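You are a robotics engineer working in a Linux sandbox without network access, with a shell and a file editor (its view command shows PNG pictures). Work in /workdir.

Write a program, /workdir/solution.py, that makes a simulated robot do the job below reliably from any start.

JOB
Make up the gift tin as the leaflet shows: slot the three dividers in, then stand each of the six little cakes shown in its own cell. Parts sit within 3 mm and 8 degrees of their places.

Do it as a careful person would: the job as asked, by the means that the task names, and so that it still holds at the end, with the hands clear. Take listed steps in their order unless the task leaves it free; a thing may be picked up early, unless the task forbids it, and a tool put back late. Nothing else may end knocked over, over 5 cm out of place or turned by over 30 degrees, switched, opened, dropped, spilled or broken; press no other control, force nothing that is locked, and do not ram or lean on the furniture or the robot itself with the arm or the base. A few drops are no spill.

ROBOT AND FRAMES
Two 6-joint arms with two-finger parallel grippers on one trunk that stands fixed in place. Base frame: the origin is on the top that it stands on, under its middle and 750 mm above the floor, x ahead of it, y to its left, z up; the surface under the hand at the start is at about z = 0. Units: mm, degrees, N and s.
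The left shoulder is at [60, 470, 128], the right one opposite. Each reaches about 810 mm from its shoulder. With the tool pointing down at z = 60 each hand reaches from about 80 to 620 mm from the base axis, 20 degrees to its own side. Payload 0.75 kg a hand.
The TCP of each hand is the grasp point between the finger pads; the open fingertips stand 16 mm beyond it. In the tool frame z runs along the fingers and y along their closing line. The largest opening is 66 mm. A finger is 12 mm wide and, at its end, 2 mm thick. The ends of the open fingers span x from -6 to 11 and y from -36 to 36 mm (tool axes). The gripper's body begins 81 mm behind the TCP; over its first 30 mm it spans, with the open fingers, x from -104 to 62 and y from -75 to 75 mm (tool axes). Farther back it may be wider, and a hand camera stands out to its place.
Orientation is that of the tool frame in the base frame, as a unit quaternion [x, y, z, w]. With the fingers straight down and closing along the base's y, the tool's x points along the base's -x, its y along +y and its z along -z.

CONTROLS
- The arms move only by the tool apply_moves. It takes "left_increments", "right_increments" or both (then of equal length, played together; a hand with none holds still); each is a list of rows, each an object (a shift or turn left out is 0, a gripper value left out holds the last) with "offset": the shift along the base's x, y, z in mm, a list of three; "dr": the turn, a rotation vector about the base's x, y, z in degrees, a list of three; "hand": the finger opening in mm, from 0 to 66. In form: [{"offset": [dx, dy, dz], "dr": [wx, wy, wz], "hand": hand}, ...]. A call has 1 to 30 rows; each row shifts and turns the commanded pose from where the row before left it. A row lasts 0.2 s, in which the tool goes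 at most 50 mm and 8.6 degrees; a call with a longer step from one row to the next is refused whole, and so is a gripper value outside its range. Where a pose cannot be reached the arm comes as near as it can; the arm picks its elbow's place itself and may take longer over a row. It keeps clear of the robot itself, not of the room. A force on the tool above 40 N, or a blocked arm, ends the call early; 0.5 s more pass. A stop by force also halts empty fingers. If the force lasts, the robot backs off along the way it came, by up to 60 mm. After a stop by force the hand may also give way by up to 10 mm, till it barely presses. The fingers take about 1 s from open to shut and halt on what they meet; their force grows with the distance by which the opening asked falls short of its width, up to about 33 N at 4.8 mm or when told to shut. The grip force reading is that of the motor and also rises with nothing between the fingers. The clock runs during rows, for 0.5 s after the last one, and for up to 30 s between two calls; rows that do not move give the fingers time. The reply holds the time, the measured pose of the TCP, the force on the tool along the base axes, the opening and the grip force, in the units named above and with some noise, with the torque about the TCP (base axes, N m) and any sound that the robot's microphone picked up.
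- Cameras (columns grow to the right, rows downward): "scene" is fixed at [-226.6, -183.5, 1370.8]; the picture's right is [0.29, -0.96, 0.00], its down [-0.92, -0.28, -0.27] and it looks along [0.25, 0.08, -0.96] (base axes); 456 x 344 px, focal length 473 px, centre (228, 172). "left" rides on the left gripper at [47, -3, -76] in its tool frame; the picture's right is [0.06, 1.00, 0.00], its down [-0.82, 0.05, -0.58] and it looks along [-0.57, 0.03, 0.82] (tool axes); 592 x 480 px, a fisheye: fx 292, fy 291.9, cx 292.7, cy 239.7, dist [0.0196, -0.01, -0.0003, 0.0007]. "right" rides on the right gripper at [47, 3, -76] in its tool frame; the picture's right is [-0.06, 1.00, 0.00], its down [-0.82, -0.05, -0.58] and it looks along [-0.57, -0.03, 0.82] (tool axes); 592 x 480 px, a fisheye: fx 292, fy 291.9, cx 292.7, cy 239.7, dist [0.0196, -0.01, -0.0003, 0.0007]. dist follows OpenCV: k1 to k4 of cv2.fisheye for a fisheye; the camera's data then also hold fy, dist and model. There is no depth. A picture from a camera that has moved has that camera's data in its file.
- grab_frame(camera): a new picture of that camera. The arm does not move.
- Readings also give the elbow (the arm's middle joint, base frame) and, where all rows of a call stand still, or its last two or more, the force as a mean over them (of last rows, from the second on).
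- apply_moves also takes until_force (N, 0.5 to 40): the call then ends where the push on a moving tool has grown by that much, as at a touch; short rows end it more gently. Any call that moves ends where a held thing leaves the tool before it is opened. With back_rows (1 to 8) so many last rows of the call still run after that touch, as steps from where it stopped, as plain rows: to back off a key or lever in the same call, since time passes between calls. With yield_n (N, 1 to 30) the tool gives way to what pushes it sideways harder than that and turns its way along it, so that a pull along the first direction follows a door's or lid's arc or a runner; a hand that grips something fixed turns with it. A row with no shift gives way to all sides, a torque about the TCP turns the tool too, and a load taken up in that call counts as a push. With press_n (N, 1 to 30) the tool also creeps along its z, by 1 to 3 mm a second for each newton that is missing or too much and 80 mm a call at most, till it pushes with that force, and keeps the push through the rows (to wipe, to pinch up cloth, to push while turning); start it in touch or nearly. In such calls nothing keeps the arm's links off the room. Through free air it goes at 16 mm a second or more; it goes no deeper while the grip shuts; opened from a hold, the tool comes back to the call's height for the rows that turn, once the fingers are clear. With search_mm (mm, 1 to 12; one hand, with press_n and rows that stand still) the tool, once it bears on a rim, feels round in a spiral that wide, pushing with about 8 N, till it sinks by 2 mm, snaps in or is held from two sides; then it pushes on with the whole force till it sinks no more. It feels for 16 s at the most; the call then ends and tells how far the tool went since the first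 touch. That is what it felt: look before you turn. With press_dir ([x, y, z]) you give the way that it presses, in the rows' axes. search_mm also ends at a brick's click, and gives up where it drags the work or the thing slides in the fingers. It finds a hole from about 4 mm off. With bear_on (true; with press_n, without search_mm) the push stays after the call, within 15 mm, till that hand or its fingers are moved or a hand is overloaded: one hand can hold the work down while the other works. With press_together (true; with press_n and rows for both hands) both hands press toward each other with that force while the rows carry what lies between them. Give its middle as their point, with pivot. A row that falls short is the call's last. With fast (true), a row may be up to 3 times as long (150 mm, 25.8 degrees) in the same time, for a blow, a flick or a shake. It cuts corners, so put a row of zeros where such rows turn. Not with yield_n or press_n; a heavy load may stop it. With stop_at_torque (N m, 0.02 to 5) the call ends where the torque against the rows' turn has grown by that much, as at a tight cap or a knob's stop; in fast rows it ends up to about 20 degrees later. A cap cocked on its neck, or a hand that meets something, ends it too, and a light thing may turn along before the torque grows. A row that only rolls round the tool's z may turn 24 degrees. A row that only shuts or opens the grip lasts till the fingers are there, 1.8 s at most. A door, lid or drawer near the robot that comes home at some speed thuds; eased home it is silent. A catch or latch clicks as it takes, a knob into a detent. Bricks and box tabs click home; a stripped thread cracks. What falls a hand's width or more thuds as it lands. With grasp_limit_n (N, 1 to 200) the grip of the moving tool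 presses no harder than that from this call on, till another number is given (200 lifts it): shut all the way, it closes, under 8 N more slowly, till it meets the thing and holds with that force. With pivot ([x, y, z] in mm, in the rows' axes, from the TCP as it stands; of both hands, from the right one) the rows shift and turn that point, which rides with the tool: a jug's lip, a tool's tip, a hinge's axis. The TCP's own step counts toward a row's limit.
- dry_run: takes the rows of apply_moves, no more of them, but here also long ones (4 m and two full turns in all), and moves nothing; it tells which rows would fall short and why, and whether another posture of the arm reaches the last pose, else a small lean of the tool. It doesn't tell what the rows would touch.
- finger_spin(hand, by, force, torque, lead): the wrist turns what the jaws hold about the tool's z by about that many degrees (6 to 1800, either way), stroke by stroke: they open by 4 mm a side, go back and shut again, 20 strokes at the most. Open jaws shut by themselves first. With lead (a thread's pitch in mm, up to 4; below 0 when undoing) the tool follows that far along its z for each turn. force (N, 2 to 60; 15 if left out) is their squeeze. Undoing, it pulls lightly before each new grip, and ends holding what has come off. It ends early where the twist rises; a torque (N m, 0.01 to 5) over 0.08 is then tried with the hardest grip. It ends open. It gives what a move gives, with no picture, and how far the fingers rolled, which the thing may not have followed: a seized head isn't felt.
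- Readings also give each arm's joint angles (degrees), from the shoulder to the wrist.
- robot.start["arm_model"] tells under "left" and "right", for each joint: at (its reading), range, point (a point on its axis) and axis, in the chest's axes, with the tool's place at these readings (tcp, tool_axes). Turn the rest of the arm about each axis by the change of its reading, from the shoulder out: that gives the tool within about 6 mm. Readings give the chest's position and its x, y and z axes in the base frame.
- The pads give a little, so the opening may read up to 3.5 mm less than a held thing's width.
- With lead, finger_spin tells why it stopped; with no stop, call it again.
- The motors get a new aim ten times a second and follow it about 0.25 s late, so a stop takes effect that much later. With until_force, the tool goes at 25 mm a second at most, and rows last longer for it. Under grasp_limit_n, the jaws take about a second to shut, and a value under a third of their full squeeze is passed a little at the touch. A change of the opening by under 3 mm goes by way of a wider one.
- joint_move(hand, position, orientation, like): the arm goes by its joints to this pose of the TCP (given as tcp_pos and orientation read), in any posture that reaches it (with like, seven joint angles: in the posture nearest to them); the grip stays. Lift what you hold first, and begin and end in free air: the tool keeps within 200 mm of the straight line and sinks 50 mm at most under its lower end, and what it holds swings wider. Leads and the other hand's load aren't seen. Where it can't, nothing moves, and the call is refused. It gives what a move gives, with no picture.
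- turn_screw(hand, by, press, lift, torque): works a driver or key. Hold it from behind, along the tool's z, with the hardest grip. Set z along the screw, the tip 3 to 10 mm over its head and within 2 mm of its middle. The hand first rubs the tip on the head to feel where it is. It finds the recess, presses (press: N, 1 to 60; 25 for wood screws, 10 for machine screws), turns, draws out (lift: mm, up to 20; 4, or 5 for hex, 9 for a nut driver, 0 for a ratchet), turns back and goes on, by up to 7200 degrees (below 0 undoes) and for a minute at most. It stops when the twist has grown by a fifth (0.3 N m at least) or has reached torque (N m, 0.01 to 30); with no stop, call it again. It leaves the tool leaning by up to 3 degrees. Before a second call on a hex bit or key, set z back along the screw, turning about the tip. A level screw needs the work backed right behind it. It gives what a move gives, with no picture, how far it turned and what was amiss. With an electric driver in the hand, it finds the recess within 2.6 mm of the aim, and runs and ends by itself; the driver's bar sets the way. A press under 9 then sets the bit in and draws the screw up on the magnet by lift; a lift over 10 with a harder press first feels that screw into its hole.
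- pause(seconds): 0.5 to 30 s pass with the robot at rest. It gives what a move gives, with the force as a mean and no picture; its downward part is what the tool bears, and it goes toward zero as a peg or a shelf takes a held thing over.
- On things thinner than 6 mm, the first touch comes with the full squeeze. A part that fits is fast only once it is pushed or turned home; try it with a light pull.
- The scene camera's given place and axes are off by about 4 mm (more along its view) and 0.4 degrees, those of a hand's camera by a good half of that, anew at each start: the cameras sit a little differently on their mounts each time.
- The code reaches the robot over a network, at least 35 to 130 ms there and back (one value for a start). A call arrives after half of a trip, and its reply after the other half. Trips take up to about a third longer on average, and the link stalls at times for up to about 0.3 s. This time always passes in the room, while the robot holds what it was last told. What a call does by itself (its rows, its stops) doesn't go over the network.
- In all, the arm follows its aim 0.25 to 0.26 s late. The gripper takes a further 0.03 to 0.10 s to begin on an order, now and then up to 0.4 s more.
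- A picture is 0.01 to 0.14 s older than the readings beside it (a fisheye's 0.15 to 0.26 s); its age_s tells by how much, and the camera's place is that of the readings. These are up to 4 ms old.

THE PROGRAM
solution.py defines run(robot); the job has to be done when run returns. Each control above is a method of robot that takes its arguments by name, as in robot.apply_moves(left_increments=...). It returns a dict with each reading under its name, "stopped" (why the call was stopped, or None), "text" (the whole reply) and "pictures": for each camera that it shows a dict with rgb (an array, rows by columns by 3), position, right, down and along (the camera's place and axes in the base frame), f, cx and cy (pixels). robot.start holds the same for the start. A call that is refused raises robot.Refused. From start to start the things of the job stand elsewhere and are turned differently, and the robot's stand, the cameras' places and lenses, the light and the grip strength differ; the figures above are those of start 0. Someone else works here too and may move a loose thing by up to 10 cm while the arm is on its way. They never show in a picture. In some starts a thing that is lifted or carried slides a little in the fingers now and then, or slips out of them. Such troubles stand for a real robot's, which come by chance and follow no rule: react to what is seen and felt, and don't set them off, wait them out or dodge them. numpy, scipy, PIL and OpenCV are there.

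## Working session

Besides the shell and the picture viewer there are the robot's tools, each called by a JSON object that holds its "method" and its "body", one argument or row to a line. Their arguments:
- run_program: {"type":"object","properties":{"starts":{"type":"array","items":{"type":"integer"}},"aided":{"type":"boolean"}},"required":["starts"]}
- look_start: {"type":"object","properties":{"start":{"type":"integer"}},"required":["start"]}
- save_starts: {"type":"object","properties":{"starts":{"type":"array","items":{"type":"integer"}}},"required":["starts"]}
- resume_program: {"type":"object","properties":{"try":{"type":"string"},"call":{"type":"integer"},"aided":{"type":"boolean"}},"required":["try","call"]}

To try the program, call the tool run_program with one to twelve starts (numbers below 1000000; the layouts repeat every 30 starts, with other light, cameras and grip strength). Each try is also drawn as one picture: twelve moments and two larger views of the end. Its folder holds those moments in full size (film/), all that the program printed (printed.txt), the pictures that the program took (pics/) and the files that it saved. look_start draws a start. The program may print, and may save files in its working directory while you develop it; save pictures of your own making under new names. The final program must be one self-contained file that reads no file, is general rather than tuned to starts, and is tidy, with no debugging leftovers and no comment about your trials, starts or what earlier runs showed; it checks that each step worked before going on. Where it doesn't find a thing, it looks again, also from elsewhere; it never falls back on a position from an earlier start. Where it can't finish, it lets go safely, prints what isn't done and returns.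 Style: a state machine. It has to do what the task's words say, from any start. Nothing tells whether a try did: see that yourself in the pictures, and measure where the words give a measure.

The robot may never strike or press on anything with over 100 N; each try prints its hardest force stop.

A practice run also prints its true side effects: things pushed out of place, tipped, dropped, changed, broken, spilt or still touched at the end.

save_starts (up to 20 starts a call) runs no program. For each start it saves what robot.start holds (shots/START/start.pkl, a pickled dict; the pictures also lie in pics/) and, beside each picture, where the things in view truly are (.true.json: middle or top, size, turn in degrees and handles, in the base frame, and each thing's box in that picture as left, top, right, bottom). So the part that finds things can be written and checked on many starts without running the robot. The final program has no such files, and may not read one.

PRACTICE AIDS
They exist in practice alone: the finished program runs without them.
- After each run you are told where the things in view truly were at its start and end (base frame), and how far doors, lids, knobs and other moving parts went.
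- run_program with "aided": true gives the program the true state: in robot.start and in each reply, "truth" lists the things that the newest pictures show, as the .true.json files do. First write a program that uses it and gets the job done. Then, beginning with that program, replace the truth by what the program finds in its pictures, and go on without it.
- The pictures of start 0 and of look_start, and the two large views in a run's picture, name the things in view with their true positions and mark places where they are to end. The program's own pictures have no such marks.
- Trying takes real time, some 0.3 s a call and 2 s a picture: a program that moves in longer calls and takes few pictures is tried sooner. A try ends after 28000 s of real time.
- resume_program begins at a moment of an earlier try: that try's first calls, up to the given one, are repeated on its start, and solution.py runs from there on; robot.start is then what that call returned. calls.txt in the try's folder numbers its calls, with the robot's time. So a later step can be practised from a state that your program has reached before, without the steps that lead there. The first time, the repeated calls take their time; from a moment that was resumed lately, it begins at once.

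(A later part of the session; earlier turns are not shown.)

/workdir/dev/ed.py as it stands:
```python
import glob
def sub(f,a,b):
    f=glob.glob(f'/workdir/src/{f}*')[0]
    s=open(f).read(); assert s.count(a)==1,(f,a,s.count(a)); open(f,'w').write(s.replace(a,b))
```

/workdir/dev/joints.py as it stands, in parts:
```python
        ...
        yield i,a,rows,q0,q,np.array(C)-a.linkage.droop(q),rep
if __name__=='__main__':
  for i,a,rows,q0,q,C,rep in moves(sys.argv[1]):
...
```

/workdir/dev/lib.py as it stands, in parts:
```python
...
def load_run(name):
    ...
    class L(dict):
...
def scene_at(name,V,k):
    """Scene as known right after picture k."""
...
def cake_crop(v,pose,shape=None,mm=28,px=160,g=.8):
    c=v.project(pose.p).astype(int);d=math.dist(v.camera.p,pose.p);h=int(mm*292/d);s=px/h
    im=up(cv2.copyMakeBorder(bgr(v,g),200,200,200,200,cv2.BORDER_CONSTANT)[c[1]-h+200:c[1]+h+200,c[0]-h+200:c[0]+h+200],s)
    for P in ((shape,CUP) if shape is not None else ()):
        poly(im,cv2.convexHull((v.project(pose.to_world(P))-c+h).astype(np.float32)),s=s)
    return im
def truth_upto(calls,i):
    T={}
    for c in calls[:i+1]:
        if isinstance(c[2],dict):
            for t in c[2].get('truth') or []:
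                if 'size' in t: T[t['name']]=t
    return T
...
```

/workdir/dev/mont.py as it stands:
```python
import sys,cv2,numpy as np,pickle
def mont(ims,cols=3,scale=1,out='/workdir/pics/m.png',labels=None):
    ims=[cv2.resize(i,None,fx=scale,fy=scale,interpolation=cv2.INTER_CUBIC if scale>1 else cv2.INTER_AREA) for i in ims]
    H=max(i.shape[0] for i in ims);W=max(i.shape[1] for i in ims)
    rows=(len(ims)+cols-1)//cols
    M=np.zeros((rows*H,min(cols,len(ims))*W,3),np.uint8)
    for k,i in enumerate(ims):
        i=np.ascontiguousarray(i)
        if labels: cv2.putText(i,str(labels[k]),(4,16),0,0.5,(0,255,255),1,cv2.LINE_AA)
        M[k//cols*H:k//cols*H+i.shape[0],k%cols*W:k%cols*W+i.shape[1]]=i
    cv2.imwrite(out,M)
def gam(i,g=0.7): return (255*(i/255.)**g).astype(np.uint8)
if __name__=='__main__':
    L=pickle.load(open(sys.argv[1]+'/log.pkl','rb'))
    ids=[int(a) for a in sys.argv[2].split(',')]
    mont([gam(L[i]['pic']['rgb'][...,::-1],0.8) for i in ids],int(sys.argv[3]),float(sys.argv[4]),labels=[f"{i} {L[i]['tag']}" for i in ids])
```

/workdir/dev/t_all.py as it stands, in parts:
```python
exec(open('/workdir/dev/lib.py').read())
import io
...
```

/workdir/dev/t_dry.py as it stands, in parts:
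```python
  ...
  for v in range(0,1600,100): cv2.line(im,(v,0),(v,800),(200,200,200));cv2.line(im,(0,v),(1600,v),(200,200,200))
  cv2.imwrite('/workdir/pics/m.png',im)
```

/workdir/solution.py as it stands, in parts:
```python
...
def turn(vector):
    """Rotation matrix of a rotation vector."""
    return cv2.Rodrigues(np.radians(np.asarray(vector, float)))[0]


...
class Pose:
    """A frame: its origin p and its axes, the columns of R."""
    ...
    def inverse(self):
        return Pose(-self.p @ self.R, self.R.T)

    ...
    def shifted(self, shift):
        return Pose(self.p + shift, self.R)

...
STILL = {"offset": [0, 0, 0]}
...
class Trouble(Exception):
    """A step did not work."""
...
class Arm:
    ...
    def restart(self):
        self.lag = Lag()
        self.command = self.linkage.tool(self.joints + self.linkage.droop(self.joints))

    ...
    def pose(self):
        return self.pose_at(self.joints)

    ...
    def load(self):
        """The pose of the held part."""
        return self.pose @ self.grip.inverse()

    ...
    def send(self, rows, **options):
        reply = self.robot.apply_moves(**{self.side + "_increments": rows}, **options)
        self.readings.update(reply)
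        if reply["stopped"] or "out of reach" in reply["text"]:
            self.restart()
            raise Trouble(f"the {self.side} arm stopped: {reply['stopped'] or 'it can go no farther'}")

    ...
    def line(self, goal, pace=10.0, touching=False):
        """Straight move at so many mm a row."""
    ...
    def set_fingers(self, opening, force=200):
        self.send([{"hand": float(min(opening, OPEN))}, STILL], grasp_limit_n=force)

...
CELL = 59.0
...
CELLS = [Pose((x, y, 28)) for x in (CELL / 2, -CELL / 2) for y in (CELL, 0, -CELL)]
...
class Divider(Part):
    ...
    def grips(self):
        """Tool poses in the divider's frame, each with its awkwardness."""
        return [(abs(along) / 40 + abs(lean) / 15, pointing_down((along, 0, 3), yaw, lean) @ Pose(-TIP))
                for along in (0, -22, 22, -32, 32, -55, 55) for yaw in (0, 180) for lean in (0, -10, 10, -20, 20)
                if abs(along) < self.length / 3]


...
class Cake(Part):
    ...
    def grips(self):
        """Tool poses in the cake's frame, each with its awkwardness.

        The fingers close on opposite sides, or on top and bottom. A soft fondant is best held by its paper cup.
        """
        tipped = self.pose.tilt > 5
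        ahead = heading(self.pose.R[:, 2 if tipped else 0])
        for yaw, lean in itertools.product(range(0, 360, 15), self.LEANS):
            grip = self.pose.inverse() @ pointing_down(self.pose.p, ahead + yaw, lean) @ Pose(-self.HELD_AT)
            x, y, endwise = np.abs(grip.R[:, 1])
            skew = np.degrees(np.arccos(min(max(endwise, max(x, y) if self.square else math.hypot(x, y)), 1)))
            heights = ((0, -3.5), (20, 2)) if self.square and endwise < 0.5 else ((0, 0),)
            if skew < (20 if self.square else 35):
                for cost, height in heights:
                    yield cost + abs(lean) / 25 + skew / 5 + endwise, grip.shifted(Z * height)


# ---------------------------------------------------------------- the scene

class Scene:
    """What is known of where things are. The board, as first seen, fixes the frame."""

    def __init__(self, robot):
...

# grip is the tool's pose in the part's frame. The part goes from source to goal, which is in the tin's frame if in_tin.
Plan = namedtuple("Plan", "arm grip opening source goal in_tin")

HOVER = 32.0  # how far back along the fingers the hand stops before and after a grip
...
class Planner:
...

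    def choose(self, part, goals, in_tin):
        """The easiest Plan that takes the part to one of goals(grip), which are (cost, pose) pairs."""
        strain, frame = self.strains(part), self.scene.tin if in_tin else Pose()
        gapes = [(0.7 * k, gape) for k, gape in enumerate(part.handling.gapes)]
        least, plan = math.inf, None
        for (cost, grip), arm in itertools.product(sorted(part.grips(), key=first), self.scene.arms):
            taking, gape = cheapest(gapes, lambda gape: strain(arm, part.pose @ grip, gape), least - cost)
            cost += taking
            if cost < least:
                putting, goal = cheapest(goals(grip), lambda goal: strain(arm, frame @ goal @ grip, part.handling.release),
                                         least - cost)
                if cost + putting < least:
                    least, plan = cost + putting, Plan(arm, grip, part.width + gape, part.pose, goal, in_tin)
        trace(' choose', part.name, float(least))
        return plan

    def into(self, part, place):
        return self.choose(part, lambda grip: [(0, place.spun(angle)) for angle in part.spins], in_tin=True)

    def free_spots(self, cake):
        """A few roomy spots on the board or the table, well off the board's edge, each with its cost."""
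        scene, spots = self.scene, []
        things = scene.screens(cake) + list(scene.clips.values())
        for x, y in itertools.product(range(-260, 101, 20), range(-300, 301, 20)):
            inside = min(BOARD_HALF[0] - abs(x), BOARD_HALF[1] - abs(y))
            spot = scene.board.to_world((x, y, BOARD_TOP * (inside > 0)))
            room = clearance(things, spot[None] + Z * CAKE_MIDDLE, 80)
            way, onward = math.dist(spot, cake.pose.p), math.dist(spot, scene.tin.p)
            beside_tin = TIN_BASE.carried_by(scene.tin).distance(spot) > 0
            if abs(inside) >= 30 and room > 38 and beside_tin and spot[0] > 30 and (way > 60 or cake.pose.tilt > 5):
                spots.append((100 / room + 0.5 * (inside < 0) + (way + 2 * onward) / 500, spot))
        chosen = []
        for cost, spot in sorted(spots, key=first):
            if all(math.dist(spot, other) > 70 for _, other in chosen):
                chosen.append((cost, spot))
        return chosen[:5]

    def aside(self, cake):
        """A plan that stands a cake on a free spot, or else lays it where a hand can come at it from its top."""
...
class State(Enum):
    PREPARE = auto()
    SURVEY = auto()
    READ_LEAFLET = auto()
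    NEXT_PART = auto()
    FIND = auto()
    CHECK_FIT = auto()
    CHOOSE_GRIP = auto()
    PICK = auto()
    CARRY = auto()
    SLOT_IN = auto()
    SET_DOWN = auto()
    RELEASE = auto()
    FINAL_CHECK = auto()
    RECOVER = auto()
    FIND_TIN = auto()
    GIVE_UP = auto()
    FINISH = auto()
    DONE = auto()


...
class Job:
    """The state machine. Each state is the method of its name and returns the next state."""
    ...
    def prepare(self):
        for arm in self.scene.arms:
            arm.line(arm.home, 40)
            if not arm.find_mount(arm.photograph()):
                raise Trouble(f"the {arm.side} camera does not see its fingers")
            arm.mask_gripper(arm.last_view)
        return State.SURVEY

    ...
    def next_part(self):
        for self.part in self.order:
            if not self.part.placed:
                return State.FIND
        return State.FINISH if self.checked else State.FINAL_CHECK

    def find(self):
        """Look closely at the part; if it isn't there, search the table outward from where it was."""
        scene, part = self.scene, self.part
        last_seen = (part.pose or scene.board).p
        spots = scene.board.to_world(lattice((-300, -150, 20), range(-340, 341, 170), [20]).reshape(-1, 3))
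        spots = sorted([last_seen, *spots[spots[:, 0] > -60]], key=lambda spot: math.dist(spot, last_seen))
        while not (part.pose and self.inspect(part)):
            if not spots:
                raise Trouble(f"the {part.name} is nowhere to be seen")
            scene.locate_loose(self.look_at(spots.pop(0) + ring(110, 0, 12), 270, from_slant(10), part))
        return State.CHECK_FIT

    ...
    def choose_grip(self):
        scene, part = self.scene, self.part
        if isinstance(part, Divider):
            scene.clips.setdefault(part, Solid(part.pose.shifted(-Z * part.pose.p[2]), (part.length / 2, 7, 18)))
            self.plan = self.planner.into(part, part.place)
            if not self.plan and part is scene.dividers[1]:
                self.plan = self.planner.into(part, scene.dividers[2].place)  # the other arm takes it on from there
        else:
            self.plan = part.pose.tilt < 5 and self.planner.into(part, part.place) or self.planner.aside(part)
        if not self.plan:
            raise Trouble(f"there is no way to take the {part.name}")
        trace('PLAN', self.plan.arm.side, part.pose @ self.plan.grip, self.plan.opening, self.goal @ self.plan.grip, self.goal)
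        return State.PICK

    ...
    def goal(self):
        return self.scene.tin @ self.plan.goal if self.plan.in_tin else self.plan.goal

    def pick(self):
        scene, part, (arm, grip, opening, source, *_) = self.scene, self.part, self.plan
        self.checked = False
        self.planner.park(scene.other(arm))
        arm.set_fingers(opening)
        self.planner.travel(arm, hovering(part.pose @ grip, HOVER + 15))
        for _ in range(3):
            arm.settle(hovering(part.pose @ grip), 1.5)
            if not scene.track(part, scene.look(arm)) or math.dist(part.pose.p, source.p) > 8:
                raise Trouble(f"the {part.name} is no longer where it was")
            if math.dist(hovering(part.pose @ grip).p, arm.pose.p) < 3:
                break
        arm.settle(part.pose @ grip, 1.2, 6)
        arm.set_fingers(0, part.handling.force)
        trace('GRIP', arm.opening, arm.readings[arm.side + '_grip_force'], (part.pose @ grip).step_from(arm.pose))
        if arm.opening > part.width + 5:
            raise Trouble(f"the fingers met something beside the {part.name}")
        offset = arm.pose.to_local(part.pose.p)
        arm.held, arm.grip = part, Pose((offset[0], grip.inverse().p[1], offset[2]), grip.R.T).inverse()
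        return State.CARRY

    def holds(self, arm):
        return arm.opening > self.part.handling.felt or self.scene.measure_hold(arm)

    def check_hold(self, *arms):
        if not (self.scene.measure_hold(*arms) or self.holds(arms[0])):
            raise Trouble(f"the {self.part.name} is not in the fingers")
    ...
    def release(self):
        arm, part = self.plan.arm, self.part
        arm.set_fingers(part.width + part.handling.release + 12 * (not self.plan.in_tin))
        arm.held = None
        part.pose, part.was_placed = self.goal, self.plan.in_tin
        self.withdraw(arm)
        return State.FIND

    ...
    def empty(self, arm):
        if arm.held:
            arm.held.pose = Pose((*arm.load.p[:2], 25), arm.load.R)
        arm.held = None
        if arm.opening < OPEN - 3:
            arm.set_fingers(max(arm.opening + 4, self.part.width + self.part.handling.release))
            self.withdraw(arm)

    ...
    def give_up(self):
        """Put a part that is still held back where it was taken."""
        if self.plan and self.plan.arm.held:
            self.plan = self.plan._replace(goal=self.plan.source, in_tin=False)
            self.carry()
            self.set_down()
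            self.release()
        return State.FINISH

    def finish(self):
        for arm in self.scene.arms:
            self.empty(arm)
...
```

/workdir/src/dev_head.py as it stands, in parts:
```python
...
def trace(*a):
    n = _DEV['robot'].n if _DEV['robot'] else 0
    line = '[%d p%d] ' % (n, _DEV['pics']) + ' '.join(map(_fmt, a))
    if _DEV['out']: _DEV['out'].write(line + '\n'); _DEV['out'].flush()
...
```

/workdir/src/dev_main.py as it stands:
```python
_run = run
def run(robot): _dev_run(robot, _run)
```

```bash
cd /workdir && cat > dev/e.py <<'EOF'
from ed import sub
# --- pinch and drag
sub('45','''                    yield cost + abs(lean) / 25 + skew / 5 + endwise, grip.shifted(Z * height)
''','''                    yield cost + abs(lean) / 25 + skew / 5 + endwise, grip.shifted(Z * height)

    def pinches(self):
        """Grips on the top alone. They need less room, and are good enough to drag the cake."""
        for cost, grip in self.grips():
            if (self.pose @ grip).tilt > 175 and cost < 20:
                yield from ((cost + rise, grip @ Pose(-Z * rise)) for rise in range(4, 22, 2))
''')
sub('60','''# grip is the tool's pose in the part's frame. The part goes from source to goal, which is in the tin's frame if in_tin.
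Plan = namedtuple("Plan", "arm grip opening source goal in_tin")
''','''# grip is the tool's pose in the part's frame. The part is carried or dragged from source to goal,
# which is in the tin's frame if in_tin.
Plan = namedtuple("Plan", "arm grip opening source goal in_tin dragged")
''')
sub('60','''    def choose(self, part, goals, in_tin):''','''    def choose(self, part, goals, in_tin, dragged=False):''')
sub('60','''        for (cost, grip), arm in itertools.product(sorted(part.grips(), key=first), self.scene.arms):''',
'''        grips = part.pinches() if dragged else part.grips()
        for (cost, grip), arm in itertools.product(sorted(grips, key=first), self.scene.arms):''')
sub('60','''part.pose, goal, in_tin)''','''part.pose, goal, in_tin, dragged)''')
sub('60','''    def free_spots(self, cake):''','''    def off_the_walls(self, cake):
        """A plan that drags a cake to the middle of the cell that it has fallen into."""
        here = self.scene.tin.inverse() @ cake.pose
        way = min(((cell.p - here.p) * (1, 1, 0) for cell in CELLS), key=np.linalg.norm)
        if np.abs(way).max() > CELL / 2:
            return None
        return self.choose(cake, lambda grip: [(0, here.shifted(way))], in_tin=True, dragged=True)

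    def free_spots(self, cake):''')
sub('70','''    CARRY = auto()
''','''    DRAG = auto()
    CARRY = auto()
''')
sub('70','''            self.plan = part.pose.tilt < 5 and self.planner.into(part, part.place) or self.planner.aside(part)
''','''            self.plan = (part.pose.tilt < 5 and self.planner.into(part, part.place)
                         or self.planner.aside(part) or self.planner.off_the_walls(part))
''')
sub('70','''grip.R.T).inverse()
        return State.CARRY
''','''grip.R.T).inverse()
        return State.DRAG if self.plan.dragged else State.CARRY

    def drag(self):
        arm = self.plan.arm
        arm.line(self.goal.shifted(Z * 2) @ arm.grip, 2, touching=True)
        return State.RELEASE
''')
sub('70','''        for arm in self.scene.arms:
            if arm.held and self.holds(arm):
                return State.CARRY
''','''        for arm in self.scene.arms:
            arm.send([STILL] * 3)  # fingers that have lost their load take a moment to shut
            if arm.held and not self.plan.dragged and self.holds(arm):
                return State.CARRY
''')
sub('70','''            arm.held.pose = Pose((*arm.load.p[:2], 25), arm.load.R)
''','''            arm.held.pose = Pose((*arm.load.p[:2], 25), arm.load.R)
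            for cake in self.scene.cakes:  # it may have hit those that stand in the tin
                cake.placed = cake.placed and math.dist(cake.pose.p, arm.held.pose.p) > CELL
''')
# --- skip a cake that cannot be done
sub('70','''            if not self.part.placed:
                return State.FIND
''','''            if not self.part.placed and self.efforts[self.part] <= self.PATIENCE:
                return State.FIND
''')
sub('70','''            if not spots:
''','''            if not spots:
                self.efforts[part] += self.PATIENCE // 2
''')
sub('70','''        """Put a part that is still held back where it was taken."""
''','''        """Put a part that is still held back where it was taken. Without one cake, the others can still go in."""
''')
sub('70','''            self.release()
        return State.FINISH
''','''            self.release()
        for arm in self.scene.arms:
            self.empty(arm)
        return State.NEXT_PART if isinstance(self.part, Cake) else State.FINISH
''')
EOF
cd dev && python e.py && cd .. && cat > src/dev_fault.py <<'EOF'
_set_down = Job.set_down
_dropped = set()
def _faulty_set_down(s):
    arm = s.plan.arm
    if s.plan.in_tin and s.part.name not in _dropped:
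        _dropped.add(s.part.name)
        rng = np.random.default_rng(int(abs(arm.pose.p[0] * 1000)))
        off = np.r_[rng.uniform(-38, 38, 2), 0]; way = turn(Z * rng.uniform(0, 360))[:, 0] * rng.uniform(0, 22)
        arm.line(arm.pose.shifted(off - 3 * way), 20)
        trace('INJECT', s.part.name, off, way)
        row = {'offset': way.tolist()}
        try: arm.send([row, row, dict(row, hand=44), row], grasp_limit_n=200)
        except Trouble: pass
        arm.restart()
        arm.line(arm.pose.shifted(Z * 10))
        arm.set_fingers(0, 4)
        raise Trouble('injected drop')
    return _set_down(s)
Job.set_down = _faulty_set_down
EOF
cat > dev/build.sh <<'EOF'
cd /workdir; cat src/[1-9]*.py src/dev_head.py $1 src/dev_main.py > solution.py; python -c "import solution"
EOF
sh dev/build.sh src/dev_fault.py
```

```text
(no output)
```

{"method": "run_program", "body": {
  "starts": [22,24,25,26],
  "aided": true
}}

```text
start 22: the program ran to its end; ended at 1482 s after 612 calls; force stops 0; side effects: none; picture: runs/032_start22/film.png
truly, at the start (base frame, mm): long divider middle [240.0, 70.0, 21.0], turned -180.0 degrees; short divider middle [240.0, 120.0, 21.0], turned -180.0 degrees; short divider middle [240.0, 170.0, 21.0], turned -180.0 degrees; pink fondant cake middle [168.0, -372.0, 24.0], turned 108.0 degrees; chocolate truffle middle [231.0, -283.0, 25.0], turned 96.0 degrees; green macaron middle [312.0, -306.0, 23.0], turned 81.0 degrees; lemon fondant cake middle [97.0, -184.0, 20.0], turned 115.0 degrees; raspberry dome middle [95.0, -273.0, 20.0], turned 156.0 degrees; coconut ball middle [342.0, -146.0, 25.0], turned 144.0 degrees; gift tin leaflet middle [509.0, -55.0, 133.0], turned -92.0 degrees; gift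 tin middle [240.0, -95.0, 22.0], turned -90.0 degrees; apricot dome middle [312.0, -240.0, 24.0], turned 72.0 degrees; blue pastry board middle [240.0, -95.0, 9.0], turned -90.0 degrees; purple macaron middle [168.0, -240.0, 23.0], turned 90.0 degrees
truly, at the end (base frame, mm): long divider middle [232.0, -133.0, 25.0], turned 97.0 degrees; short divider middle [229.0, -104.0, 25.0], turned -173.0 degrees; short divider middle [236.0, -162.0, 25.0], turned -173.0 degrees; pink fondant cake middle [255.0, -73.0, 28.0], turned 104.0 degrees; chocolate truffle middle [248.0, -125.0, 27.0], turned 138.0 degrees; green macaron middle [265.0, -195.0, 29.0], turned -116.0 degrees; lemon fondant cake middle [202.0, -64.0, 28.0], turned 96.0 degrees; raspberry dome middle [95.0, -273.0, 19.0], turned 157.0 degrees; coconut ball middle [342.0, -146.0, 25.0], turned 143.0 degrees; apricot dome middle [312.0, -240.0, 24.0], turned 72.0 degrees; purple macaron middle [167.0, -241.0, 23.0], turned 89.0 degrees; gift tin middle [232.0, -133.0, 22.0], turned -83.0 degrees; blue pastry board middle [240.0, -95.0, 9.0], turned -90.0 degrees; gift tin leaflet middle [509.0, -55.0, 133.0], turned -92.0 degrees
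truly, parts that move: light switch rocker turns from -7 (shut) to 7 (open) degrees: 7 at the start, 7 to 7 on the way, 7 at the end
set_down: out of the right arm's reach
set_down: injected drop
set_down: the chocolate truffle is not in the fingers
set_down: injected drop
find: the green macaron is nowhere to be seen
find: the green macaron is nowhere to be seen
carry: the right arm stopped: stopped in row 5 (right hand): the held thing left the tool; the commanded pose is now the measured one
set_down: injected drop
carry: the lemon fondant did not come along
carry: the tin is not where it was
set_down: the tin is not where it was
set_down: the lemon fondant is not in the fingers
set_down: the tin is not where it was
set_down: the lemon fondant is not in the fingers
give_up: the lemon fondant did not come along
Not done: pink fondant, green macaron, lemon fondant, raspberry dome, coconut ball

start 24: the program ran to its end; ended at 3056 s after 1153 calls; force stops 2, the hardest at 43 N; side effects: petit pink broken; petit yellow broken; picture: runs/032_start24/film.png
truly, at the start (base frame, mm): long divider middle [290.0, 170.0, 21.0], turned -180.0 degrees; short divider middle [290.0, 220.0, 21.0], turned -180.0 degrees; short divider middle [290.0, 270.0, 21.0], turned -180.0 degrees; pink fondant cake middle [218.0, -272.0, 24.0], turned 108.0 degrees; chocolate truffle middle [165.0, -99.0, 25.0], turned -113.0 degrees; green macaron middle [303.0, -128.0, 23.0], turned 179.0 degrees; lemon fondant cake middle [126.0, -192.0, 16.0], turned 9.0 degrees; raspberry dome middle [379.0, -198.0, 24.0], turned 147.0 degrees; coconut ball middle [290.0, -272.0, 25.0], turned 99.0 degrees; apricot dome middle [362.0, -140.0, 24.0], turned 72.0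 degrees; purple macaron middle [218.0, -140.0, 23.0], turned 90.0 degrees; gift tin middle [290.0, 5.0, 22.0], turned -90.0 degrees; blue pastry board middle [290.0, 5.0, 9.0], turned -90.0 degrees; gift tin leaflet middle [553.0, 30.0, 133.0], turned -92.0 degrees
truly, at the end (base frame, mm): long divider middle [209.0, -75.0, 43.0], turned -170.0 degrees; short divider middle [264.0, -66.0, 30.0], turned 110.0 degrees; short divider middle [182.0, -80.0, 31.0], turned -85.0 degrees; pink fondant cake middle [318.0, 56.0, 28.0], turned 88.0 degrees; chocolate truffle middle [327.0, -10.0, 28.0], turned -83.0 degrees; green macaron middle [332.0, -64.0, 29.0], turned -96.0 degrees; lemon fondant cake middle [259.0, 56.0, 28.0], turned 89.0 degrees; raspberry dome middle [261.0, -4.0, 30.0], turned 38.0 degrees; coconut ball middle [299.0, -37.0, 27.0], turned 98.0 degrees; apricot dome middle [362.0, -140.0, 24.0], turned 72.0 degrees; purple macaron middle [218.0, -140.0, 23.0], turned 90.0 degrees
truly, parts that move: light switch rocker turns from -7 (shut) to 7 (open) degrees: 7 at the start, 7 to 7 on the way, 7 at the end
set_down: injected drop
set_down: injected drop
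pick: the chocolate truffle is no longer where it was
pick: the chocolate truffle is no longer where it was
carry: the chocolate truffle did not come along
pick: the chocolate truffle is no longer where it was
pick: the chocolate truffle is no longer where it was
pick: the chocolate truffle is no longer where it was
set_down: injected drop
pick: the green macaron is no longer where it was
pick: the green macaron is no longer where it was
pick: the green macaron is no longer where it was
find: the green macaron is nowhere to be seen
set_down: injected drop
set_down: out of the right arm's reach
set_down: injected drop
pick: the coconut ball is no longer where it was
find: the coconut ball is nowhere to be seen
set_down: the right arm stopped: stopped in row 3 (right hand): the force on the tool passed its limit at 40 N (the readings are from after the stop); the commanded pose is now the measured one
set_down: the right arm stopped: stopped in row 3 (right hand): the force on the tool passed its limit at 43 N (the readings are from after the stop); the commanded pose is now the measured one
find: the long divider is nowhere to be seen
find: the long divider is nowhere to be seen
Not done: long divider, chocolate truffle, green macaron, coconut ball

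start 25: the program ran to its end; ended at 2130 s after 740 calls; force stops 0; side effects: petit green broken; petit yellow broken; petit red broken; picture: runs/032_start25/film.png
truly, at the start (base frame, mm): long divider middle [340.0, 120.0, 21.0], turned -180.0 degrees; short divider middle [340.0, 170.0, 21.0], turned -180.0 degrees; short divider middle [340.0, 220.0, 21.0], turned -180.0 degrees; pink fondant cake middle [268.0, -322.0, 24.0], turned 108.0 degrees; chocolate truffle middle [340.0, -190.0, 25.0], turned 81.0 degrees; green macaron middle [427.0, -246.0, 23.0], turned 166.0 degrees; lemon fondant cake middle [248.0, -118.0, 24.0], turned 92.0 degrees; raspberry dome middle [194.0, -214.0, 16.0], turned 149.0 degrees; coconut ball middle [119.0, -29.0, 17.0], turned 92.0 degrees; purple macaron middle [268.0, -190.0, 23.0], turned 90.0 degrees; apricot dome middle [412.0, -190.0, 24.0], turned 72.0 degrees; gift tin middle [340.0, -45.0, 22.0], turned -90.0 degrees; blue pastry board middle [340.0, -45.0, 9.0], turned -90.0 degrees; gift tin leaflet middle [607.0, 17.0, 133.0], turned -95.0 degrees
truly, at the end (base frame, mm): long divider middle [342.0, -49.0, 25.0], turned 90.0 degrees; short divider middle [341.0, -78.0, 25.0], turned 0.0 degrees; short divider middle [342.0, -19.0, 25.0], turned 180.0 degrees; pink fondant cake middle [372.0, 12.0, 28.0], turned -90.0 degrees; chocolate truffle middle [373.0, -54.0, 28.0], turned 76.0 degrees; green macaron middle [-9000.0, 14700.0, -60735.0], turned 61.0 degrees; lemon fondant cake middle [353.0, -9.0, 54.0], turned 93.0 degrees; raspberry dome middle [312.0, -48.0, 28.0], turned -142.0 degrees; coconut ball middle [311.0, -108.0, 29.0], turned -132.0 degrees; purple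 macaron middle [268.0, -190.0, 23.0], turned 90.0 degrees; apricot dome middle [412.0, -190.0, 24.0], turned 72.0 degrees; gift tin middle [342.0, -49.0, 22.0], turned -90.0 degrees; blue pastry board middle [340.0, -45.0, 9.0], turned -90.0 degrees
set_down: injected drop
set_down: injected drop
pick: the chocolate truffle is no longer where it was
pick: the chocolate truffle is no longer where it was
pick: the chocolate truffle is no longer where it was
pick: the chocolate truffle is no longer where it was
pick: the chocolate truffle is no longer where it was
pick: the chocolate truffle is no longer where it was
set_down: injected drop
pick: the green macaron is no longer where it was
pick: the green macaron is no longer where it was
find: the green macaron is nowhere to be seen
set_down: injected drop
choose_grip: there is no way to take the lemon fondant
choose_grip: there is no way to take the lemon fondant
pick: the lemon fondant is no longer where it was
choose_grip: there is no way to take the lemon fondant
choose_grip: there is no way to take the lemon fondant
choose_grip: there is no way to take the lemon fondant
set_down: injected drop
set_down: injected drop
set_down: the coconut ball is not in the fingers
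carry: the right arm stopped: stopped in row 6 (right hand): the held thing left the tool; the commanded pose is now the measured one
Not done: chocolate truffle, green macaron, lemon fondant

start 26: the program ran to its end; ended at 3513 s after 1515 calls; force stops 8, the hardest at 43 N; side effects: petit pink broken; petit green broken; petit red broken; picture: runs/032_start26/film.png
truly, at the start (base frame, mm): long divider middle [340.0, 120.0, 21.0], turned -180.0 degrees; short divider middle [340.0, 170.0, 21.0], turned -180.0 degrees; short divider middle [340.0, 220.0, 21.0], turned -180.0 degrees; pink fondant cake middle [268.0, -322.0, 24.0], turned 108.0 degrees; chocolate truffle middle [351.0, -193.0, 25.0], turned 48.0 degrees; green macaron middle [382.0, -251.0, 23.0], turned -6.0 degrees; lemon fondant cake middle [439.0, -103.0, 24.0], turned 173.0 degrees; raspberry dome middle [226.0, -253.0, 24.0], turned 134.0 degrees; coconut ball middle [177.0, -158.0, 16.0], turned 85.0 degrees; purple macaron middle [268.0, -190.0, 23.0], turned 90.0 degrees; gift tin middle [340.0, -45.0, 22.0], turned -90.0 degrees; apricot dome middle [412.0, -190.0, 24.0], turned 72.0 degrees; blue pastry board middle [340.0, -45.0, 9.0], turned -90.0 degrees; gift tin leaflet middle [594.0, 10.0, 133.0], turned -91.0 degrees
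truly, at the end (base frame, mm): long divider middle [404.0, 58.0, 38.0], turned -69.0 degrees; short divider middle [355.0, 50.0, 31.0], turned -119.0 degrees; short divider middle [310.0, -361.0, 9.0], turned -150.0 degrees; pink fondant cake middle [399.0, 27.0, 27.0], turned -109.0 degrees; chocolate truffle middle [392.0, -25.0, 29.0], turned -158.0 degrees; green macaron middle [-9006.0, 14697.0, -60735.0], turned -80.0 degrees; lemon fondant cake middle [327.0, -278.0, 24.0], turned -23.0 degrees; raspberry dome middle [321.0, -13.0, 28.0], turned 135.0 degrees; coconut ball middle [361.0, -81.0, 46.0], turned 167.0 degrees; purple macaron middle [268.0, -187.0, 23.0], turned 90.0 degrees; apricot dome middle [412.0, -187.0, 24.0], turned 72.0 degrees; blue pastry board middle [340.0, -42.0, 9.0], turned -90.0 degrees; gift tin middle [350.0, -21.0, 22.0], turned -104.0 degrees
t_down: injected drop
find: the chocolate truffle is nowhere to be seen
find: the chocolate truffle is nowhere to be seen
set_down: injected drop
find: the green macaron is nowhere to be seen
find: the green macaron is nowhere to be seen
set_down: out of the right arm's reach
set_down: the right arm stopped: stopped in row 4 (right hand): the force on the tool passed its limit at 40 N (the readings are from after the stop); the commanded pose is now the measured one
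set_down: the right arm stopped: stopped in row 4 (right hand): the force on the tool passed its limit at 40 N (the readings are from after the stop); the commanded pose is now the measured one
set_down: the lemon fondant could not be lined up
set_down: the tin is not where it was
set_down: the tin is not where it was
set_down: the right arm stopped: stopped in row 4 (right hand): the force on the tool passed its limit at 40 N (the readings are from after the stop); the commanded pose is now the measured one
set_down: the right arm stopped: stopped in row 4 (right hand): the force on the tool passed its limit at 40 N (the readings are from after the stop); the commanded pose is now the measured one
set_down: the right arm stopped: stopped in row 3 (right hand): the force on the tool passed its limit at 40 N (the readings are from after the stop); the commanded pose is now the measured one
set_down: the right arm stopped: stopped in row 4 (right hand): the force on the tool passed its limit at 40 N (the readings are from after the stop); the commanded pose is now the measured one
set_down: the right arm stopped: stopped in row 3 (right hand): the force on the tool passed its limit at 40 N (the readings are from after the stop); the commanded pose is now the measured one
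set_down: injected drop
pick: the raspberry dome is no longer where it was
pick: the raspberry dome is no longer where it was
pick: the raspberry dome is no longer where it was
set_down: the tin is not where it was
set_down: the tin is not where it was
set_down: injected drop
pick: the coconut ball is no longer where it was
find: the coconut ball is nowhere to be seen
pick: the coconut ball is no longer where it was
pick: the left arm stopped: stopped in row 6 (left hand): the force on the tool passed its limit at 43 N (the readings are from after the stop); the commanded pose is now the measured one
find: the pink fondant is nowhere to be seen
Not done: pink fondant, chocolate truffle, green macaron, lemon fondant, coconut ball
```

```bash
cd /workdir && python dev/report.py 032 | grep -v TROUBLE
```

```text
032_start22 picks 16 [612 p179] real 1361.13 cpu 355.03 MB 189 tin -8 -38 +7° err 2.3 14.0/t111 7.8/t94 15.5 173.8/t19 140.9
032_start24 picks 29 [1153 p290] real 2723.75 cpu 861.79 MB 251 tin -1 -8 +0° err 0.5 11.0/t100 13.6/t94 0.5 1.8/t13 46.7/t111
032_start25 picks 27 [740 p187] real 2163.58 cpu 879.53 MB 189 tin +2 -4 +0° err 2.1 5.2/t99 17524.3/t1 44.7/t1 1.1 1.5
032_start26 picks 31 [1515 p346] real 3170.69 cpu 803.53 MB 327 tin +10 +24 -14° err 6.5 13.7 17502.1/t1 321.5 0.9 54.8/t13
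```

```bash
cd /workdir && cat > dev/story.py <<'EOF'
import sys,re,glob
run=glob.glob('/workdir/runs/'+sys.argv[1])[0];a,b=int(sys.argv[2]),int(sys.argv[3]);pat=sys.argv[4] if len(sys.argv)>4 else ''
part=''
for l in open(run+'/trace.txt'):
    m=re.match(r'\[(\d+) p\d+\] +(.*)',l)
    if not m: continue
    s=re.match(r'STATE \w+ (.*)',m[2])
    if s: part=s[1]
    if a<=int(m[1])<=b and (re.match('INJECT|TROUBLE|PLAN|GRIP|TRUE|SEATED|STATE (DRAG|GIVE)|TIN'+('|'+pat if pat else ''),m[2]) or re.match('(locate|track) '+part,m[2])): print(re.sub(r' +',' ',l.strip())[:190])
EOF
grep -n INJECT runs/032*/trace.txt | cut -c1-140; python dev/story.py 032_start22 190 400
```

```text
runs/032_start22/trace.txt:622:[264 p79] INJECT chocolate truffle [4.4 -0.8 0.0] [-10.0 -0.1 0.0]
runs/032_start22/trace.txt:824:[333 p96] INJECT green macaron [-4.4 -26.1 0.0] [14.0 -10.5 0.0]
runs/032_start22/trace.txt:1252:[457 p135] INJECT lemon fondant [26.3 32.1 0.0] [7.0 4.9 0.0]
runs/032_start24/trace.txt:375:[171 p51] INJECT pink fondant [14.2 6.1 0.0] [10.0 9.1 0.0]
runs/032_start24/trace.txt:588:[262 p70] INJECT chocolate truffle [11.9 9.7 0.0] [-13.3 16.8 0.0]
runs/032_start24/trace.txt:958:[387 p98] INJECT green macaron [-5.4 16.8 0.0] [11.4 -18.3 0.0]
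runs/032_start24/trace.txt:1630:[614 p160] INJECT lemon fondant [-36.7 -12.9 0.0] [10.0 5.2 0.0]
runs/032_start24/trace.txt:1909:[762 p190] INJECT coconut ball [11.4 24.3 0.0] [-0.9 -0.5 0.0]
runs/032_start25/trace.txt:388:[153 p47] INJECT pink fondant [3.0 -0.8 0.0] [5.6 -7.0 0.0]
runs/032_start25/trace.txt:524:[198 p56] INJECT chocolate truffle [1.2 34.9 0.0] [-16.6 13.6 0.0]
runs/032_start25/trace.txt:814:[323 p81] INJECT green macaron [-25.8 -8.3 0.0] [-20.3 -7.9 0.0]
runs/032_start25/trace.txt:1244:[428 p113] INJECT lemon fondant [36.5 -23.2 0.0] [5.4 3.2 0.0]
runs/032_start25/trace.txt:1520:[505 p133] INJECT raspberry dome [-31.6 -5.4 0.0] [-0.4 -3.7 0.0]
runs/032_start25/trace.txt:1697:[581 p149] INJECT coconut ball [19.7 37.1 0.0] [-2.8 1.1 0.0]
runs/032_start26/trace.txt:420:[173 p53] INJECT pink fondant [-15.3 -27.4 0.0] [2.7 -10.2 0.0]
runs/032_start26/trace.txt:913:[388 p96] INJECT chocolate truffle [-8.2 3.1 0.0] [2.6 -3.3 0.0]
runs/032_start26/trace.txt:1504:[542 p143] INJECT green macaron [7.5 -19.7 0.0] [3.5 -9.7 0.0]
runs/032_start26/trace.txt:2890:[1121 p238] INJECT raspberry dome [20.1 5.9 0.0] [-8.9 9.9 0.0]
runs/032_start26/trace.txt:3599:[1338 p287] INJECT coconut ball [36.6 -35.8 0.0] [-10.9 -15.5 0.0]
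[195 p60] TRUE short divider [240 -70 57] 180 3
[196 p61] track short divider <244.5 -74.7 57.7 y0.2 t2.8> [0.4 0.1 -0.5 0.1 -0.6 -0.1] 1.93
[198 p62] TRUE short divider [240 -69 57] -180 3
[199 p63] track short divider <244.3 -73.5 57.0 y0.6 t3.4> [0.1 0.0 -0.2 0.1 -0.0 -0.0] 2.01
[204 p64] TRUE long divider [241 -98 25] 90 0
[204 p64] TRUE short divider [242 -68 40] -180 0
[205 p65] track short divider <246.7 -72.9 41.0 y0.1 t0.3> [0.3 -0.0 0.7 0.3 -0.1 -0.2] 1.62
[212 p66] TRUE short divider [241 -69 25] -180 0
[212 p66] locate short divider <245.3 -73.8 25.0 y0.4 t0.0> -> <246.0 -74.6 24.2 y0.3 t0.0> 2.17
[217 p68] locate pink fondant <172.5 -377.3 23.9 y110.7 t0.0> -> <173.4 -376.7 23.9 y19.0 t0.0> 1.43
[219 p69] locate pink fondant <173.4 -376.7 23.9 y19.0 t0.0> -> <173.3 -376.9 24.3 y18.1 t0.0> 1.41
[219 p69] PLAN right <179.0 -375.1 31.1 y-161.9 t165.0> 48 <280.7 -43.8 34.8 y-179.7 t165.0> <274.7 -43.9 28.0 y0.3 t0.0>
[223 p70] track pink fondant <173.2 -376.6 23.9 y18.2 t0.0> [-0.1 0.3 -0.4 0.0 0.0 0.1] 1.41
[225 p70] GRIP 28.30 3.10 [-1.6 0.2 -0.4 0.0 -0.1 -0.0]
[227 p70] TROUBLE out of the right arm's reach
[232 p71] TRUE pink fondant cake [274 -38 70] 90 1
[232 p71] track pink fondant <278.4 -42.0 69.0 y0.0 t0.9> [0.6 0.2 -0.8 -0.0 -0.0 0.2] 3.16
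[236 p72] TRUE pink fondant cake [271 -41 34] 90 0
[236 p72] track pink fondant <275.4 -44.6 33.0 y0.2 t0.2> [0.3 -0.1 -0.6 -0.0 -0.0 -0.1] 3.30
[239 p73] TRUE pink fondant cake [269 -41 28] 90 0
[239 p73] track pink fondant <273.3 -45.3 27.9 y0.4 t0.2> [-0.3 0.1 1.1 -0.0 -0.0 -0.1] 3.33
[239 p73] SEATED [-1.5 -1.6 -0.1 -0.1 0.1 0.1] 2.25
[242 p74] track pink fondant <272.9 -45.3 27.9 y0.2 t0.3> [0.0 0.0 0.2 -0.0 -0.0 -0.1] 3.33
[242 p74] SEATED [-1.9 -1.6 -0.1 -0.1 0.2 -0.1] 2.53
[246 p75] TRUE pink fondant cake [270 -41 28] 90 0
[246 p75] track pink fondant <274.0 -44.6 27.9 y0.1 t0.2> [-0.2 -0.1 0.6 -0.0 -0.0 -0.2] 3.30
[246 p75] SEATED [-0.8 -1.0 -0.1 -0.2 0.1 -0.2] 1.26
[251 p76] TRUE short divider [241 -70 25] 180 3
[251 p76] TRUE short divider [242 -128 25] -180 1
[251 p76] TRUE pink fondant cake [270 -40 28] 90 0
[251 p76] locate pink fondant <274.8 -43.7 28.0 y0.3 t0.0> -> <274.0 -44.1 28.0 y0.6 t0.0> 1.50
[253 p77] locate chocolate truffle <236.1 -287.8 23.9 y0.0 t0.0> -> <236.2 -287.9 23.8 y-0.0 t0.0> 1.40
[255 p78] locate chocolate truffle <236.2 -287.9 23.8 y-0.0 t0.0> -> <235.9 -287.7 23.9 y0.0 t0.0> 1.40
[255 p78] PLAN right <238.1 -285.5 35.4 y-135.0 t180.0> 52 <277.2 -105.4 39.5 y135.2 t180.0> <275.0 -103.2 28.0 y-89.8 t0.0>
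[259 p79] track chocolate truffle <236.1 -287.2 23.7 y0.0 t0.0> [0.2 0.5 -0.2 0.0 0.0 0.0] 1.35
[261 p79] GRIP 32.90 3.20 [0.6 0.3 0.0 -0.0 -0.1 0.1]
[264 p79] INJECT chocolate truffle [4.4 -0.8 0.0] [-10.0 -0.1 0.0]
[267 p79] TROUBLE injected drop
[270 p80] TRUE chocolate truffle [281 -102 30] 39 76
[270 p80] track chocolate truffle <272.2 -106.4 78.4 y-89.8 t0.4> [-0.2 0.0 -0.0 -0.0 -0.0 0.0] 0.07
[274 p81] locate chocolate truffle <272.4 -106.4 25.0 y-89.8 t0.4> -> <283.8 -105.5 27.9 y0.0 t0.0> 1.46
[276 p82] locate chocolate truffle <283.8 -105.5 27.9 y0.0 t0.0> -> <283.6 -105.4 27.9 y0.0 t0.0> 1.37
[276 p82] PLAN right <283.6 -102.3 39.4 y-90.0 t180.0> 52 <277.1 -105.1 39.5 y135.2 t180.0> <274.9 -102.9 28.0 y-134.8 t0.0>
[280 p83] track chocolate truffle <284.1 -105.0 27.8 y0.0 t0.0> [0.5 0.4 -0.1 0.0 0.0 0.0] 1.30
[283 p83] GRIP 37.80 3.00 [-0.8 -0.6 -2.0 -0.1 0.1 -0.2]
[286 p84] TRUE long divider [242 -100 25] 89 0
[286 p84] TRUE short divider [243 -70 25] 179 0
[286 p84] TRUE short divider [242 -129 25] 179 0
[286 p84] TRUE pink fondant cake [268 -41 28] 89 0
[286 p84] TRUE chocolate truffle [275 -101 30] 30 73
[286 p84] TRUE gift tin [243 -99 22] -91 0
[286 p84] track chocolate truffle <273.9 -100.4 67.6 y-134.3 t1.1> [-0.4 0.9 -0.1 0.0 0.0 -0.0] 0.30
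[287 p85] track chocolate truffle <274.5 -101.9 67.8 y-134.2 t1.1> [0.5 -0.2 0.0 0.0 0.0 -0.0] 0.06
[287 p85] TROUBLE the chocolate truffle is not in the fingers
[290 p86] track chocolate truffle <274.1 -103.0 68.1 y-134.3 t0.9> [0.0 -0.4 0.0 -0.0 -0.0 0.0] 0.25
[294 p87] locate chocolate truffle <274.1 -102.6 25.0 y-134.3 t0.9> -> <277.2 -104.4 28.0 y0.0 t0.0> 1.48
[296 p88] locate pink fondant <270.0 -41.3 28.0 y-40.9 t0.0> -> <272.2 -44.4 28.0 y-0.8 t0.0> 1.50
[296 p88] PLAN right <275.3 -44.5 36.0 y179.2 t180.0> 35 <279.6 -44.7 36.0 y179.8 t180.0> <276.5 -44.7 28.0 y-0.2 t0.0>
[301 p89] track pink fondant <272.3 -44.4 28.0 y-0.3 t0.0> [0.1 0.0 -0.0 0.0 0.0 0.5] 1.41
[304 p89] GRIP 28.00 5.20 [0.7 1.1 1.0 -0.0 -0.2 0.1]
[307 p90] TRUE short divider [243 -70 25] 179 3
[307 p90] TRUE pink fondant cake [270 -39 68] 90 1
[307 p90] TRUE lemon fondant cake [97 -184 19] 115 22
[307 p90] track pink fondant <274.2 -44.9 67.4 y0.4 t0.4> [-0.5 0.6 -0.9 0.0 0.0 0.8] 2.60
[312 p91] TRUE pink fondant cake [273 -39 36] 90 0
[312 p91] track pink fondant <277.2 -44.5 35.2 y0.0 t0.2> [0.3 -0.0 -0.4 -0.0 -0.0 0.3] 2.55
[315 p92] TRUE pink fondant cake [273 -39 28] 89 0
[315 p92] track pink fondant <276.4 -44.2 28.0 y-0.7 t0.2> [-0.6 0.4 1.0 0.0 0.0 -0.2] 2.39
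[315 p92] SEATED [-0.5 0.6 -0.0 0.1 -0.1 -0.3] 0.72
[320 p93] TRUE pink fondant cake [272 -42 28] 90 0
[320 p93] TRUE raspberry dome [95 -273 19] 156 20
[320 p93] locate pink fondant <276.9 -44.8 28.0 y-0.4 t0.0> -> <276.6 -45.6 28.0 y0.9 t0.0> 1.50
[322 p94] locate green macaron <316.9 -309.4 23.9 y0.0 t0.0> -> <317.0 -309.5 24.0 y0.0 t0.0> 1.45
[324 p95] locate green macaron <317.0 -309.5 24.0 y0.0 t0.0> -> <316.8 -309.7 24.0 y-0.0 t0.0> 1.44
[324 p95] PLAN right <319.0 -307.5 35.5 y-135.0 t180.0> 52 <279.0 -164.9 39.5 y134.7 t180.0> <276.8 -162.7 28.0 y-90.3 t0.0>
[328 p96] track green macaron <317.0 -309.9 23.9 y0.0 t0.0> [0.2 -0.1 -0.1 0.0 0.0 0.0] 1.41
[330 p96] GRIP 32.90 3.40 [1.5 0.2 -0.1 0.1 -0.2 -0.3]
[333 p96] INJECT green macaron [-4.4 -26.1 0.0] [14.0 -10.5 0.0]
[336 p96] TROUBLE injected drop
[339 p97] TRUE short divider [243 -70 25] 179 2
[339 p97] TRUE green macaron [268 -162 29] -110 94
[339 p97] track green macaron <286.5 -195.2 77.5 y-90.1 t1.0> [0.0 0.0 0.0 0.0 0.0 0.0] 0.00
[343 p98] locate green macaron <286.5 -195.2 25.0 y-90.1 t1.0> -> <271.0 -167.1 32.0 y173.5 t128.4> 0.90
[345 p99] locate green macaron None -> <272.4 -165.1 30.0 y-173.9 t100.3> 1.04
[347 p100] locate green macaron <272.4 -165.1 30.0 y-173.9 t100.3> -> <271.0 -166.7 31.9 y162.0 t127.0> 0.88
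[349 p101] locate green macaron None -> <269.6 -167.8 32.0 y-170.3 t139.5> 1.03
[351 p102] locate green macaron <269.6 -167.8 32.0 y-170.3 t139.5> -> <271.0 -167.2 31.9 y162.5 t127.5> 0.88
[353 p103] locate green macaron None -> <270.6 -168.6 32.1 y162.6 t133.7> 0.84
[357 p105] locate green macaron None -> <270.6 -168.4 32.1 y171.3 t133.8> 0.83
[385 p116] TROUBLE the green macaron is nowhere to be seen
[390 p117] locate green macaron None -> <271.1 -169.1 32.0 y163.8 t129.8> 0.86
[392 p118] locate green macaron None -> <270.5 -168.4 32.1 y160.7 t133.9> 0.83
[394 p119] locate green macaron None -> <270.5 -169.1 32.1 y173.4 t133.7> 0.84
[400 p121] locate green macaron None -> <270.1 -163.2 32.1 y-157.7 t134.6> 0.96
```

```bash
cd /workdir && cat > dev/cases.py <<'EOF'
"""Collect the close views taken in FIND of a cake that truly is in the tin."""
exec(open('/workdir/dev/lib.py').read())
import re
def cases(run):
    calls,V=load_run(run);state=None;out={}
    for l in open(f'/workdir/runs/{run}/trace.txt'):
        m=re.match(r'\[(\d+) p(\d+)\] +(.*)',l)
        if not m: continue
        s=re.match(r'STATE (\w+) (.*)',m[3])
        if s: state,part=s[1],s[2]
        if m[3].startswith('look') and state in('FIND','PICK') and 'divider' not in part:
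            k,i=int(m[2]),int(m[1]);T=truth_upto(calls,i);t=T.get(part) or T.get(part+' cake');tin=T['gift tin']
            d=np.subtract(t['centre'],tin['centre'])
            if abs(d[0])<70 and abs(d[1])<100 and (t['tilt']>3 or t['centre'][2]>31):
                out.setdefault((part,tuple(t['centre']),t['yaw'],t['tilt']),[]).append((k,state))
    return calls,V,out
if __name__=='__main__':
    rows=[];ALL={}
    for run in sys.argv[1:]:
        calls,V,out=cases(run)
        for key,ks in out.items():
            print(run,key,' '.join('%d%s'%(k,s[0].lower()) for k,s in ks));ALL[(run,*key)]=ks
    pickle.dump(ALL,open('/workdir/dev/cases.pkl','wb'))
EOF
python dev/cases.py 032_start22 032_start24 032_start25 032_start26
```

```text
032_start22 ('chocolate truffle', (281.0, -102.0, 30.0), 39.0, 76) 81f 82f 83p
032_start22 ('chocolate truffle', (275.0, -101.0, 30.0), 30.0, 73) 87f
032_start22 ('green macaron', (268.0, -162.0, 29.0), -110.0, 94) 98f 99f 100f 101f 102f 103f 104f 105f 106f 107f 108f 109f 110f 111f 112f 113f 114f 115f 116f 117f 118f 119f 120f 121f 122f 123f 124f 125f 126f 127f 128f 129f 130f 131f 132f
032_start24 ('chocolate truffle', (324.0, -5.0, 28.0), -75.0, 103) 72f 73f 74f 75p 76f 77f 78p 79f 80f 81p
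032_start24 ('chocolate truffle', (327.0, -2.0, 28.0), -83.0, 100) 84f 85f 86p 87f 88f 89p 90f 91f 92p 93f 94f
032_start24 ('green macaron', (302.0, -9.0, 49.0), -17.0, 27) 100f 101f 102f 103f 104f 105f 106f 107f 108f 109f 110f 111f 112f 113f 114f 115f 116f 117f 118f 119f 120f 121f 122f 123f 124p 125f 126f 127p 128f 129f 130p 131f 132f 133p
032_start24 ('green macaron', (327.0, -61.0, 28.0), -100.0, 93) 137f 138f 139f 140f 141f 142f 143f 144f 145f 146f 147f 148f 149f 150f 151f 152f 153f
032_start24 ('raspberry dome', (258.0, 3.0, 30.0), 131.0, 10) 181f 182p
032_start24 ('raspberry dome', (260.0, 4.0, 30.0), 130.0, 9) 187f
032_start24 ('coconut ball', (273.0, -17.0, 35.0), -4.0, 42) 192f 193f 194f 195f 196f 197f 198p 199p 200f 201f 202f 203f 204f 205f 206f 207f 208f 209f 210f 211f 212f 213f 214f 215f 216f 217f 218f 219f 220f 221f 222f 223f 224f 225f 226f 227f 228f 229p 230p
032_start24 ('raspberry dome', (259.0, 3.0, 30.0), 81.0, 9) 246f 247f 248p
032_start24 ('raspberry dome', (255.0, -7.0, 31.0), 39.0, 15) 254f 255f 256p
032_start24 ('raspberry dome', (261.0, -4.0, 30.0), 38.0, 13) 257f
032_start25 ('chocolate truffle', (373.0, -54.0, 28.0), 76.0, 99) 58f 59f 60p 61f 62f 63p 64f 65f 66p 67f 68f 69p 70f 71f 72p 73f 74f 75p 76f 77f
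032_start25 ('lemon fondant', (339.0, -19.0, 54.0), 89.0, 0) 115f 116f 117f 118f 119f 120f 121p 122f 123f 124f 125f 126f 127f 128f 129f
032_start25 ('coconut ball', (317.0, -105.0, 27.0), -27.0, 111) 155f 156f 157p 158p
032_start26 ('pink fondant', (368.0, 6.0, 28.0), -91.0, 101) 55f 56f 57f 58p
032_start26 ('lemon fondant', (330.0, -10.0, 28.0), -86.0, 98) 188f 189f 190f 191f 192p
032_start26 ('raspberry dome', (304.0, 6.0, 25.0), 142.0, 106) 240f 241f 242f 243p 244f 245f 246p 247f 248f 249p 250f 251f 252p 253p 254p
032_start26 ('raspberry dome', (313.0, 4.0, 25.0), 141.0, 106) 259f 260f 261p
032_start26 ('raspberry dome', (319.0, -12.0, 29.0), 134.0, 6) 274f 275p
032_start26 ('coconut ball', (361.0, -80.0, 46.0), 168.0, 11) 289f 290f 291f 292p 293f 294f 295f 296f 297f 298f 299f 300f 301f 302f 303f 304f 305f 306f 307f 308f 309f 310f 311f 312f 313f 314f 315f 316f 317f 318p
```

```bash
cd /workdir && cat > dev/a.py <<'EOF'
exec(open('/workdir/dev/lib.py').read())
ALL=pickle.load(open('/workdir/dev/cases.pkl','rb'));L={};ims=[]
for (run,name,c,yaw,tilt),ks in ALL.items():
    if run not in L: L[run]=load_run(run)
    calls,V=L[run]
    if name=='raspberry dome' and tilt<20 and c[0]!=258: continue
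    pick=[k for k,s in ks if s=='FIND'][:2]+[k for k,s in ks if s=='PICK'][:1]
    pick=(pick+[k for k,s in ks if k not in pick]+pick*2)[:3]
    for k in pick:
        sc=scene_at(run,V,k);T=truth_upto(calls,V[k].call)
        p=np.array(c)+(sc.board.p-T['blue pastry board']['centre'])*(1,1,0)
        try: im=cv2.resize(cake_crop(V[k],Pose(p),mm=42,px=100),(200,200))
        except Exception: im=np.zeros((200,200,3),np.uint8)
        cv2.putText(im,'%s p%d t%d'%(run[-2:],k,tilt),(2,14),0,.45,(255,255,255),1);ims.append(im)
while len(ims)%9: ims.append(ims[0]*0)
cv2.imwrite('/workdir/pics/m.png',np.vstack([np.hstack(ims[i:i+9]) for i in range(0,len(ims),9)]))
EOF
python dev/a.py
```

```text
(no output)
```

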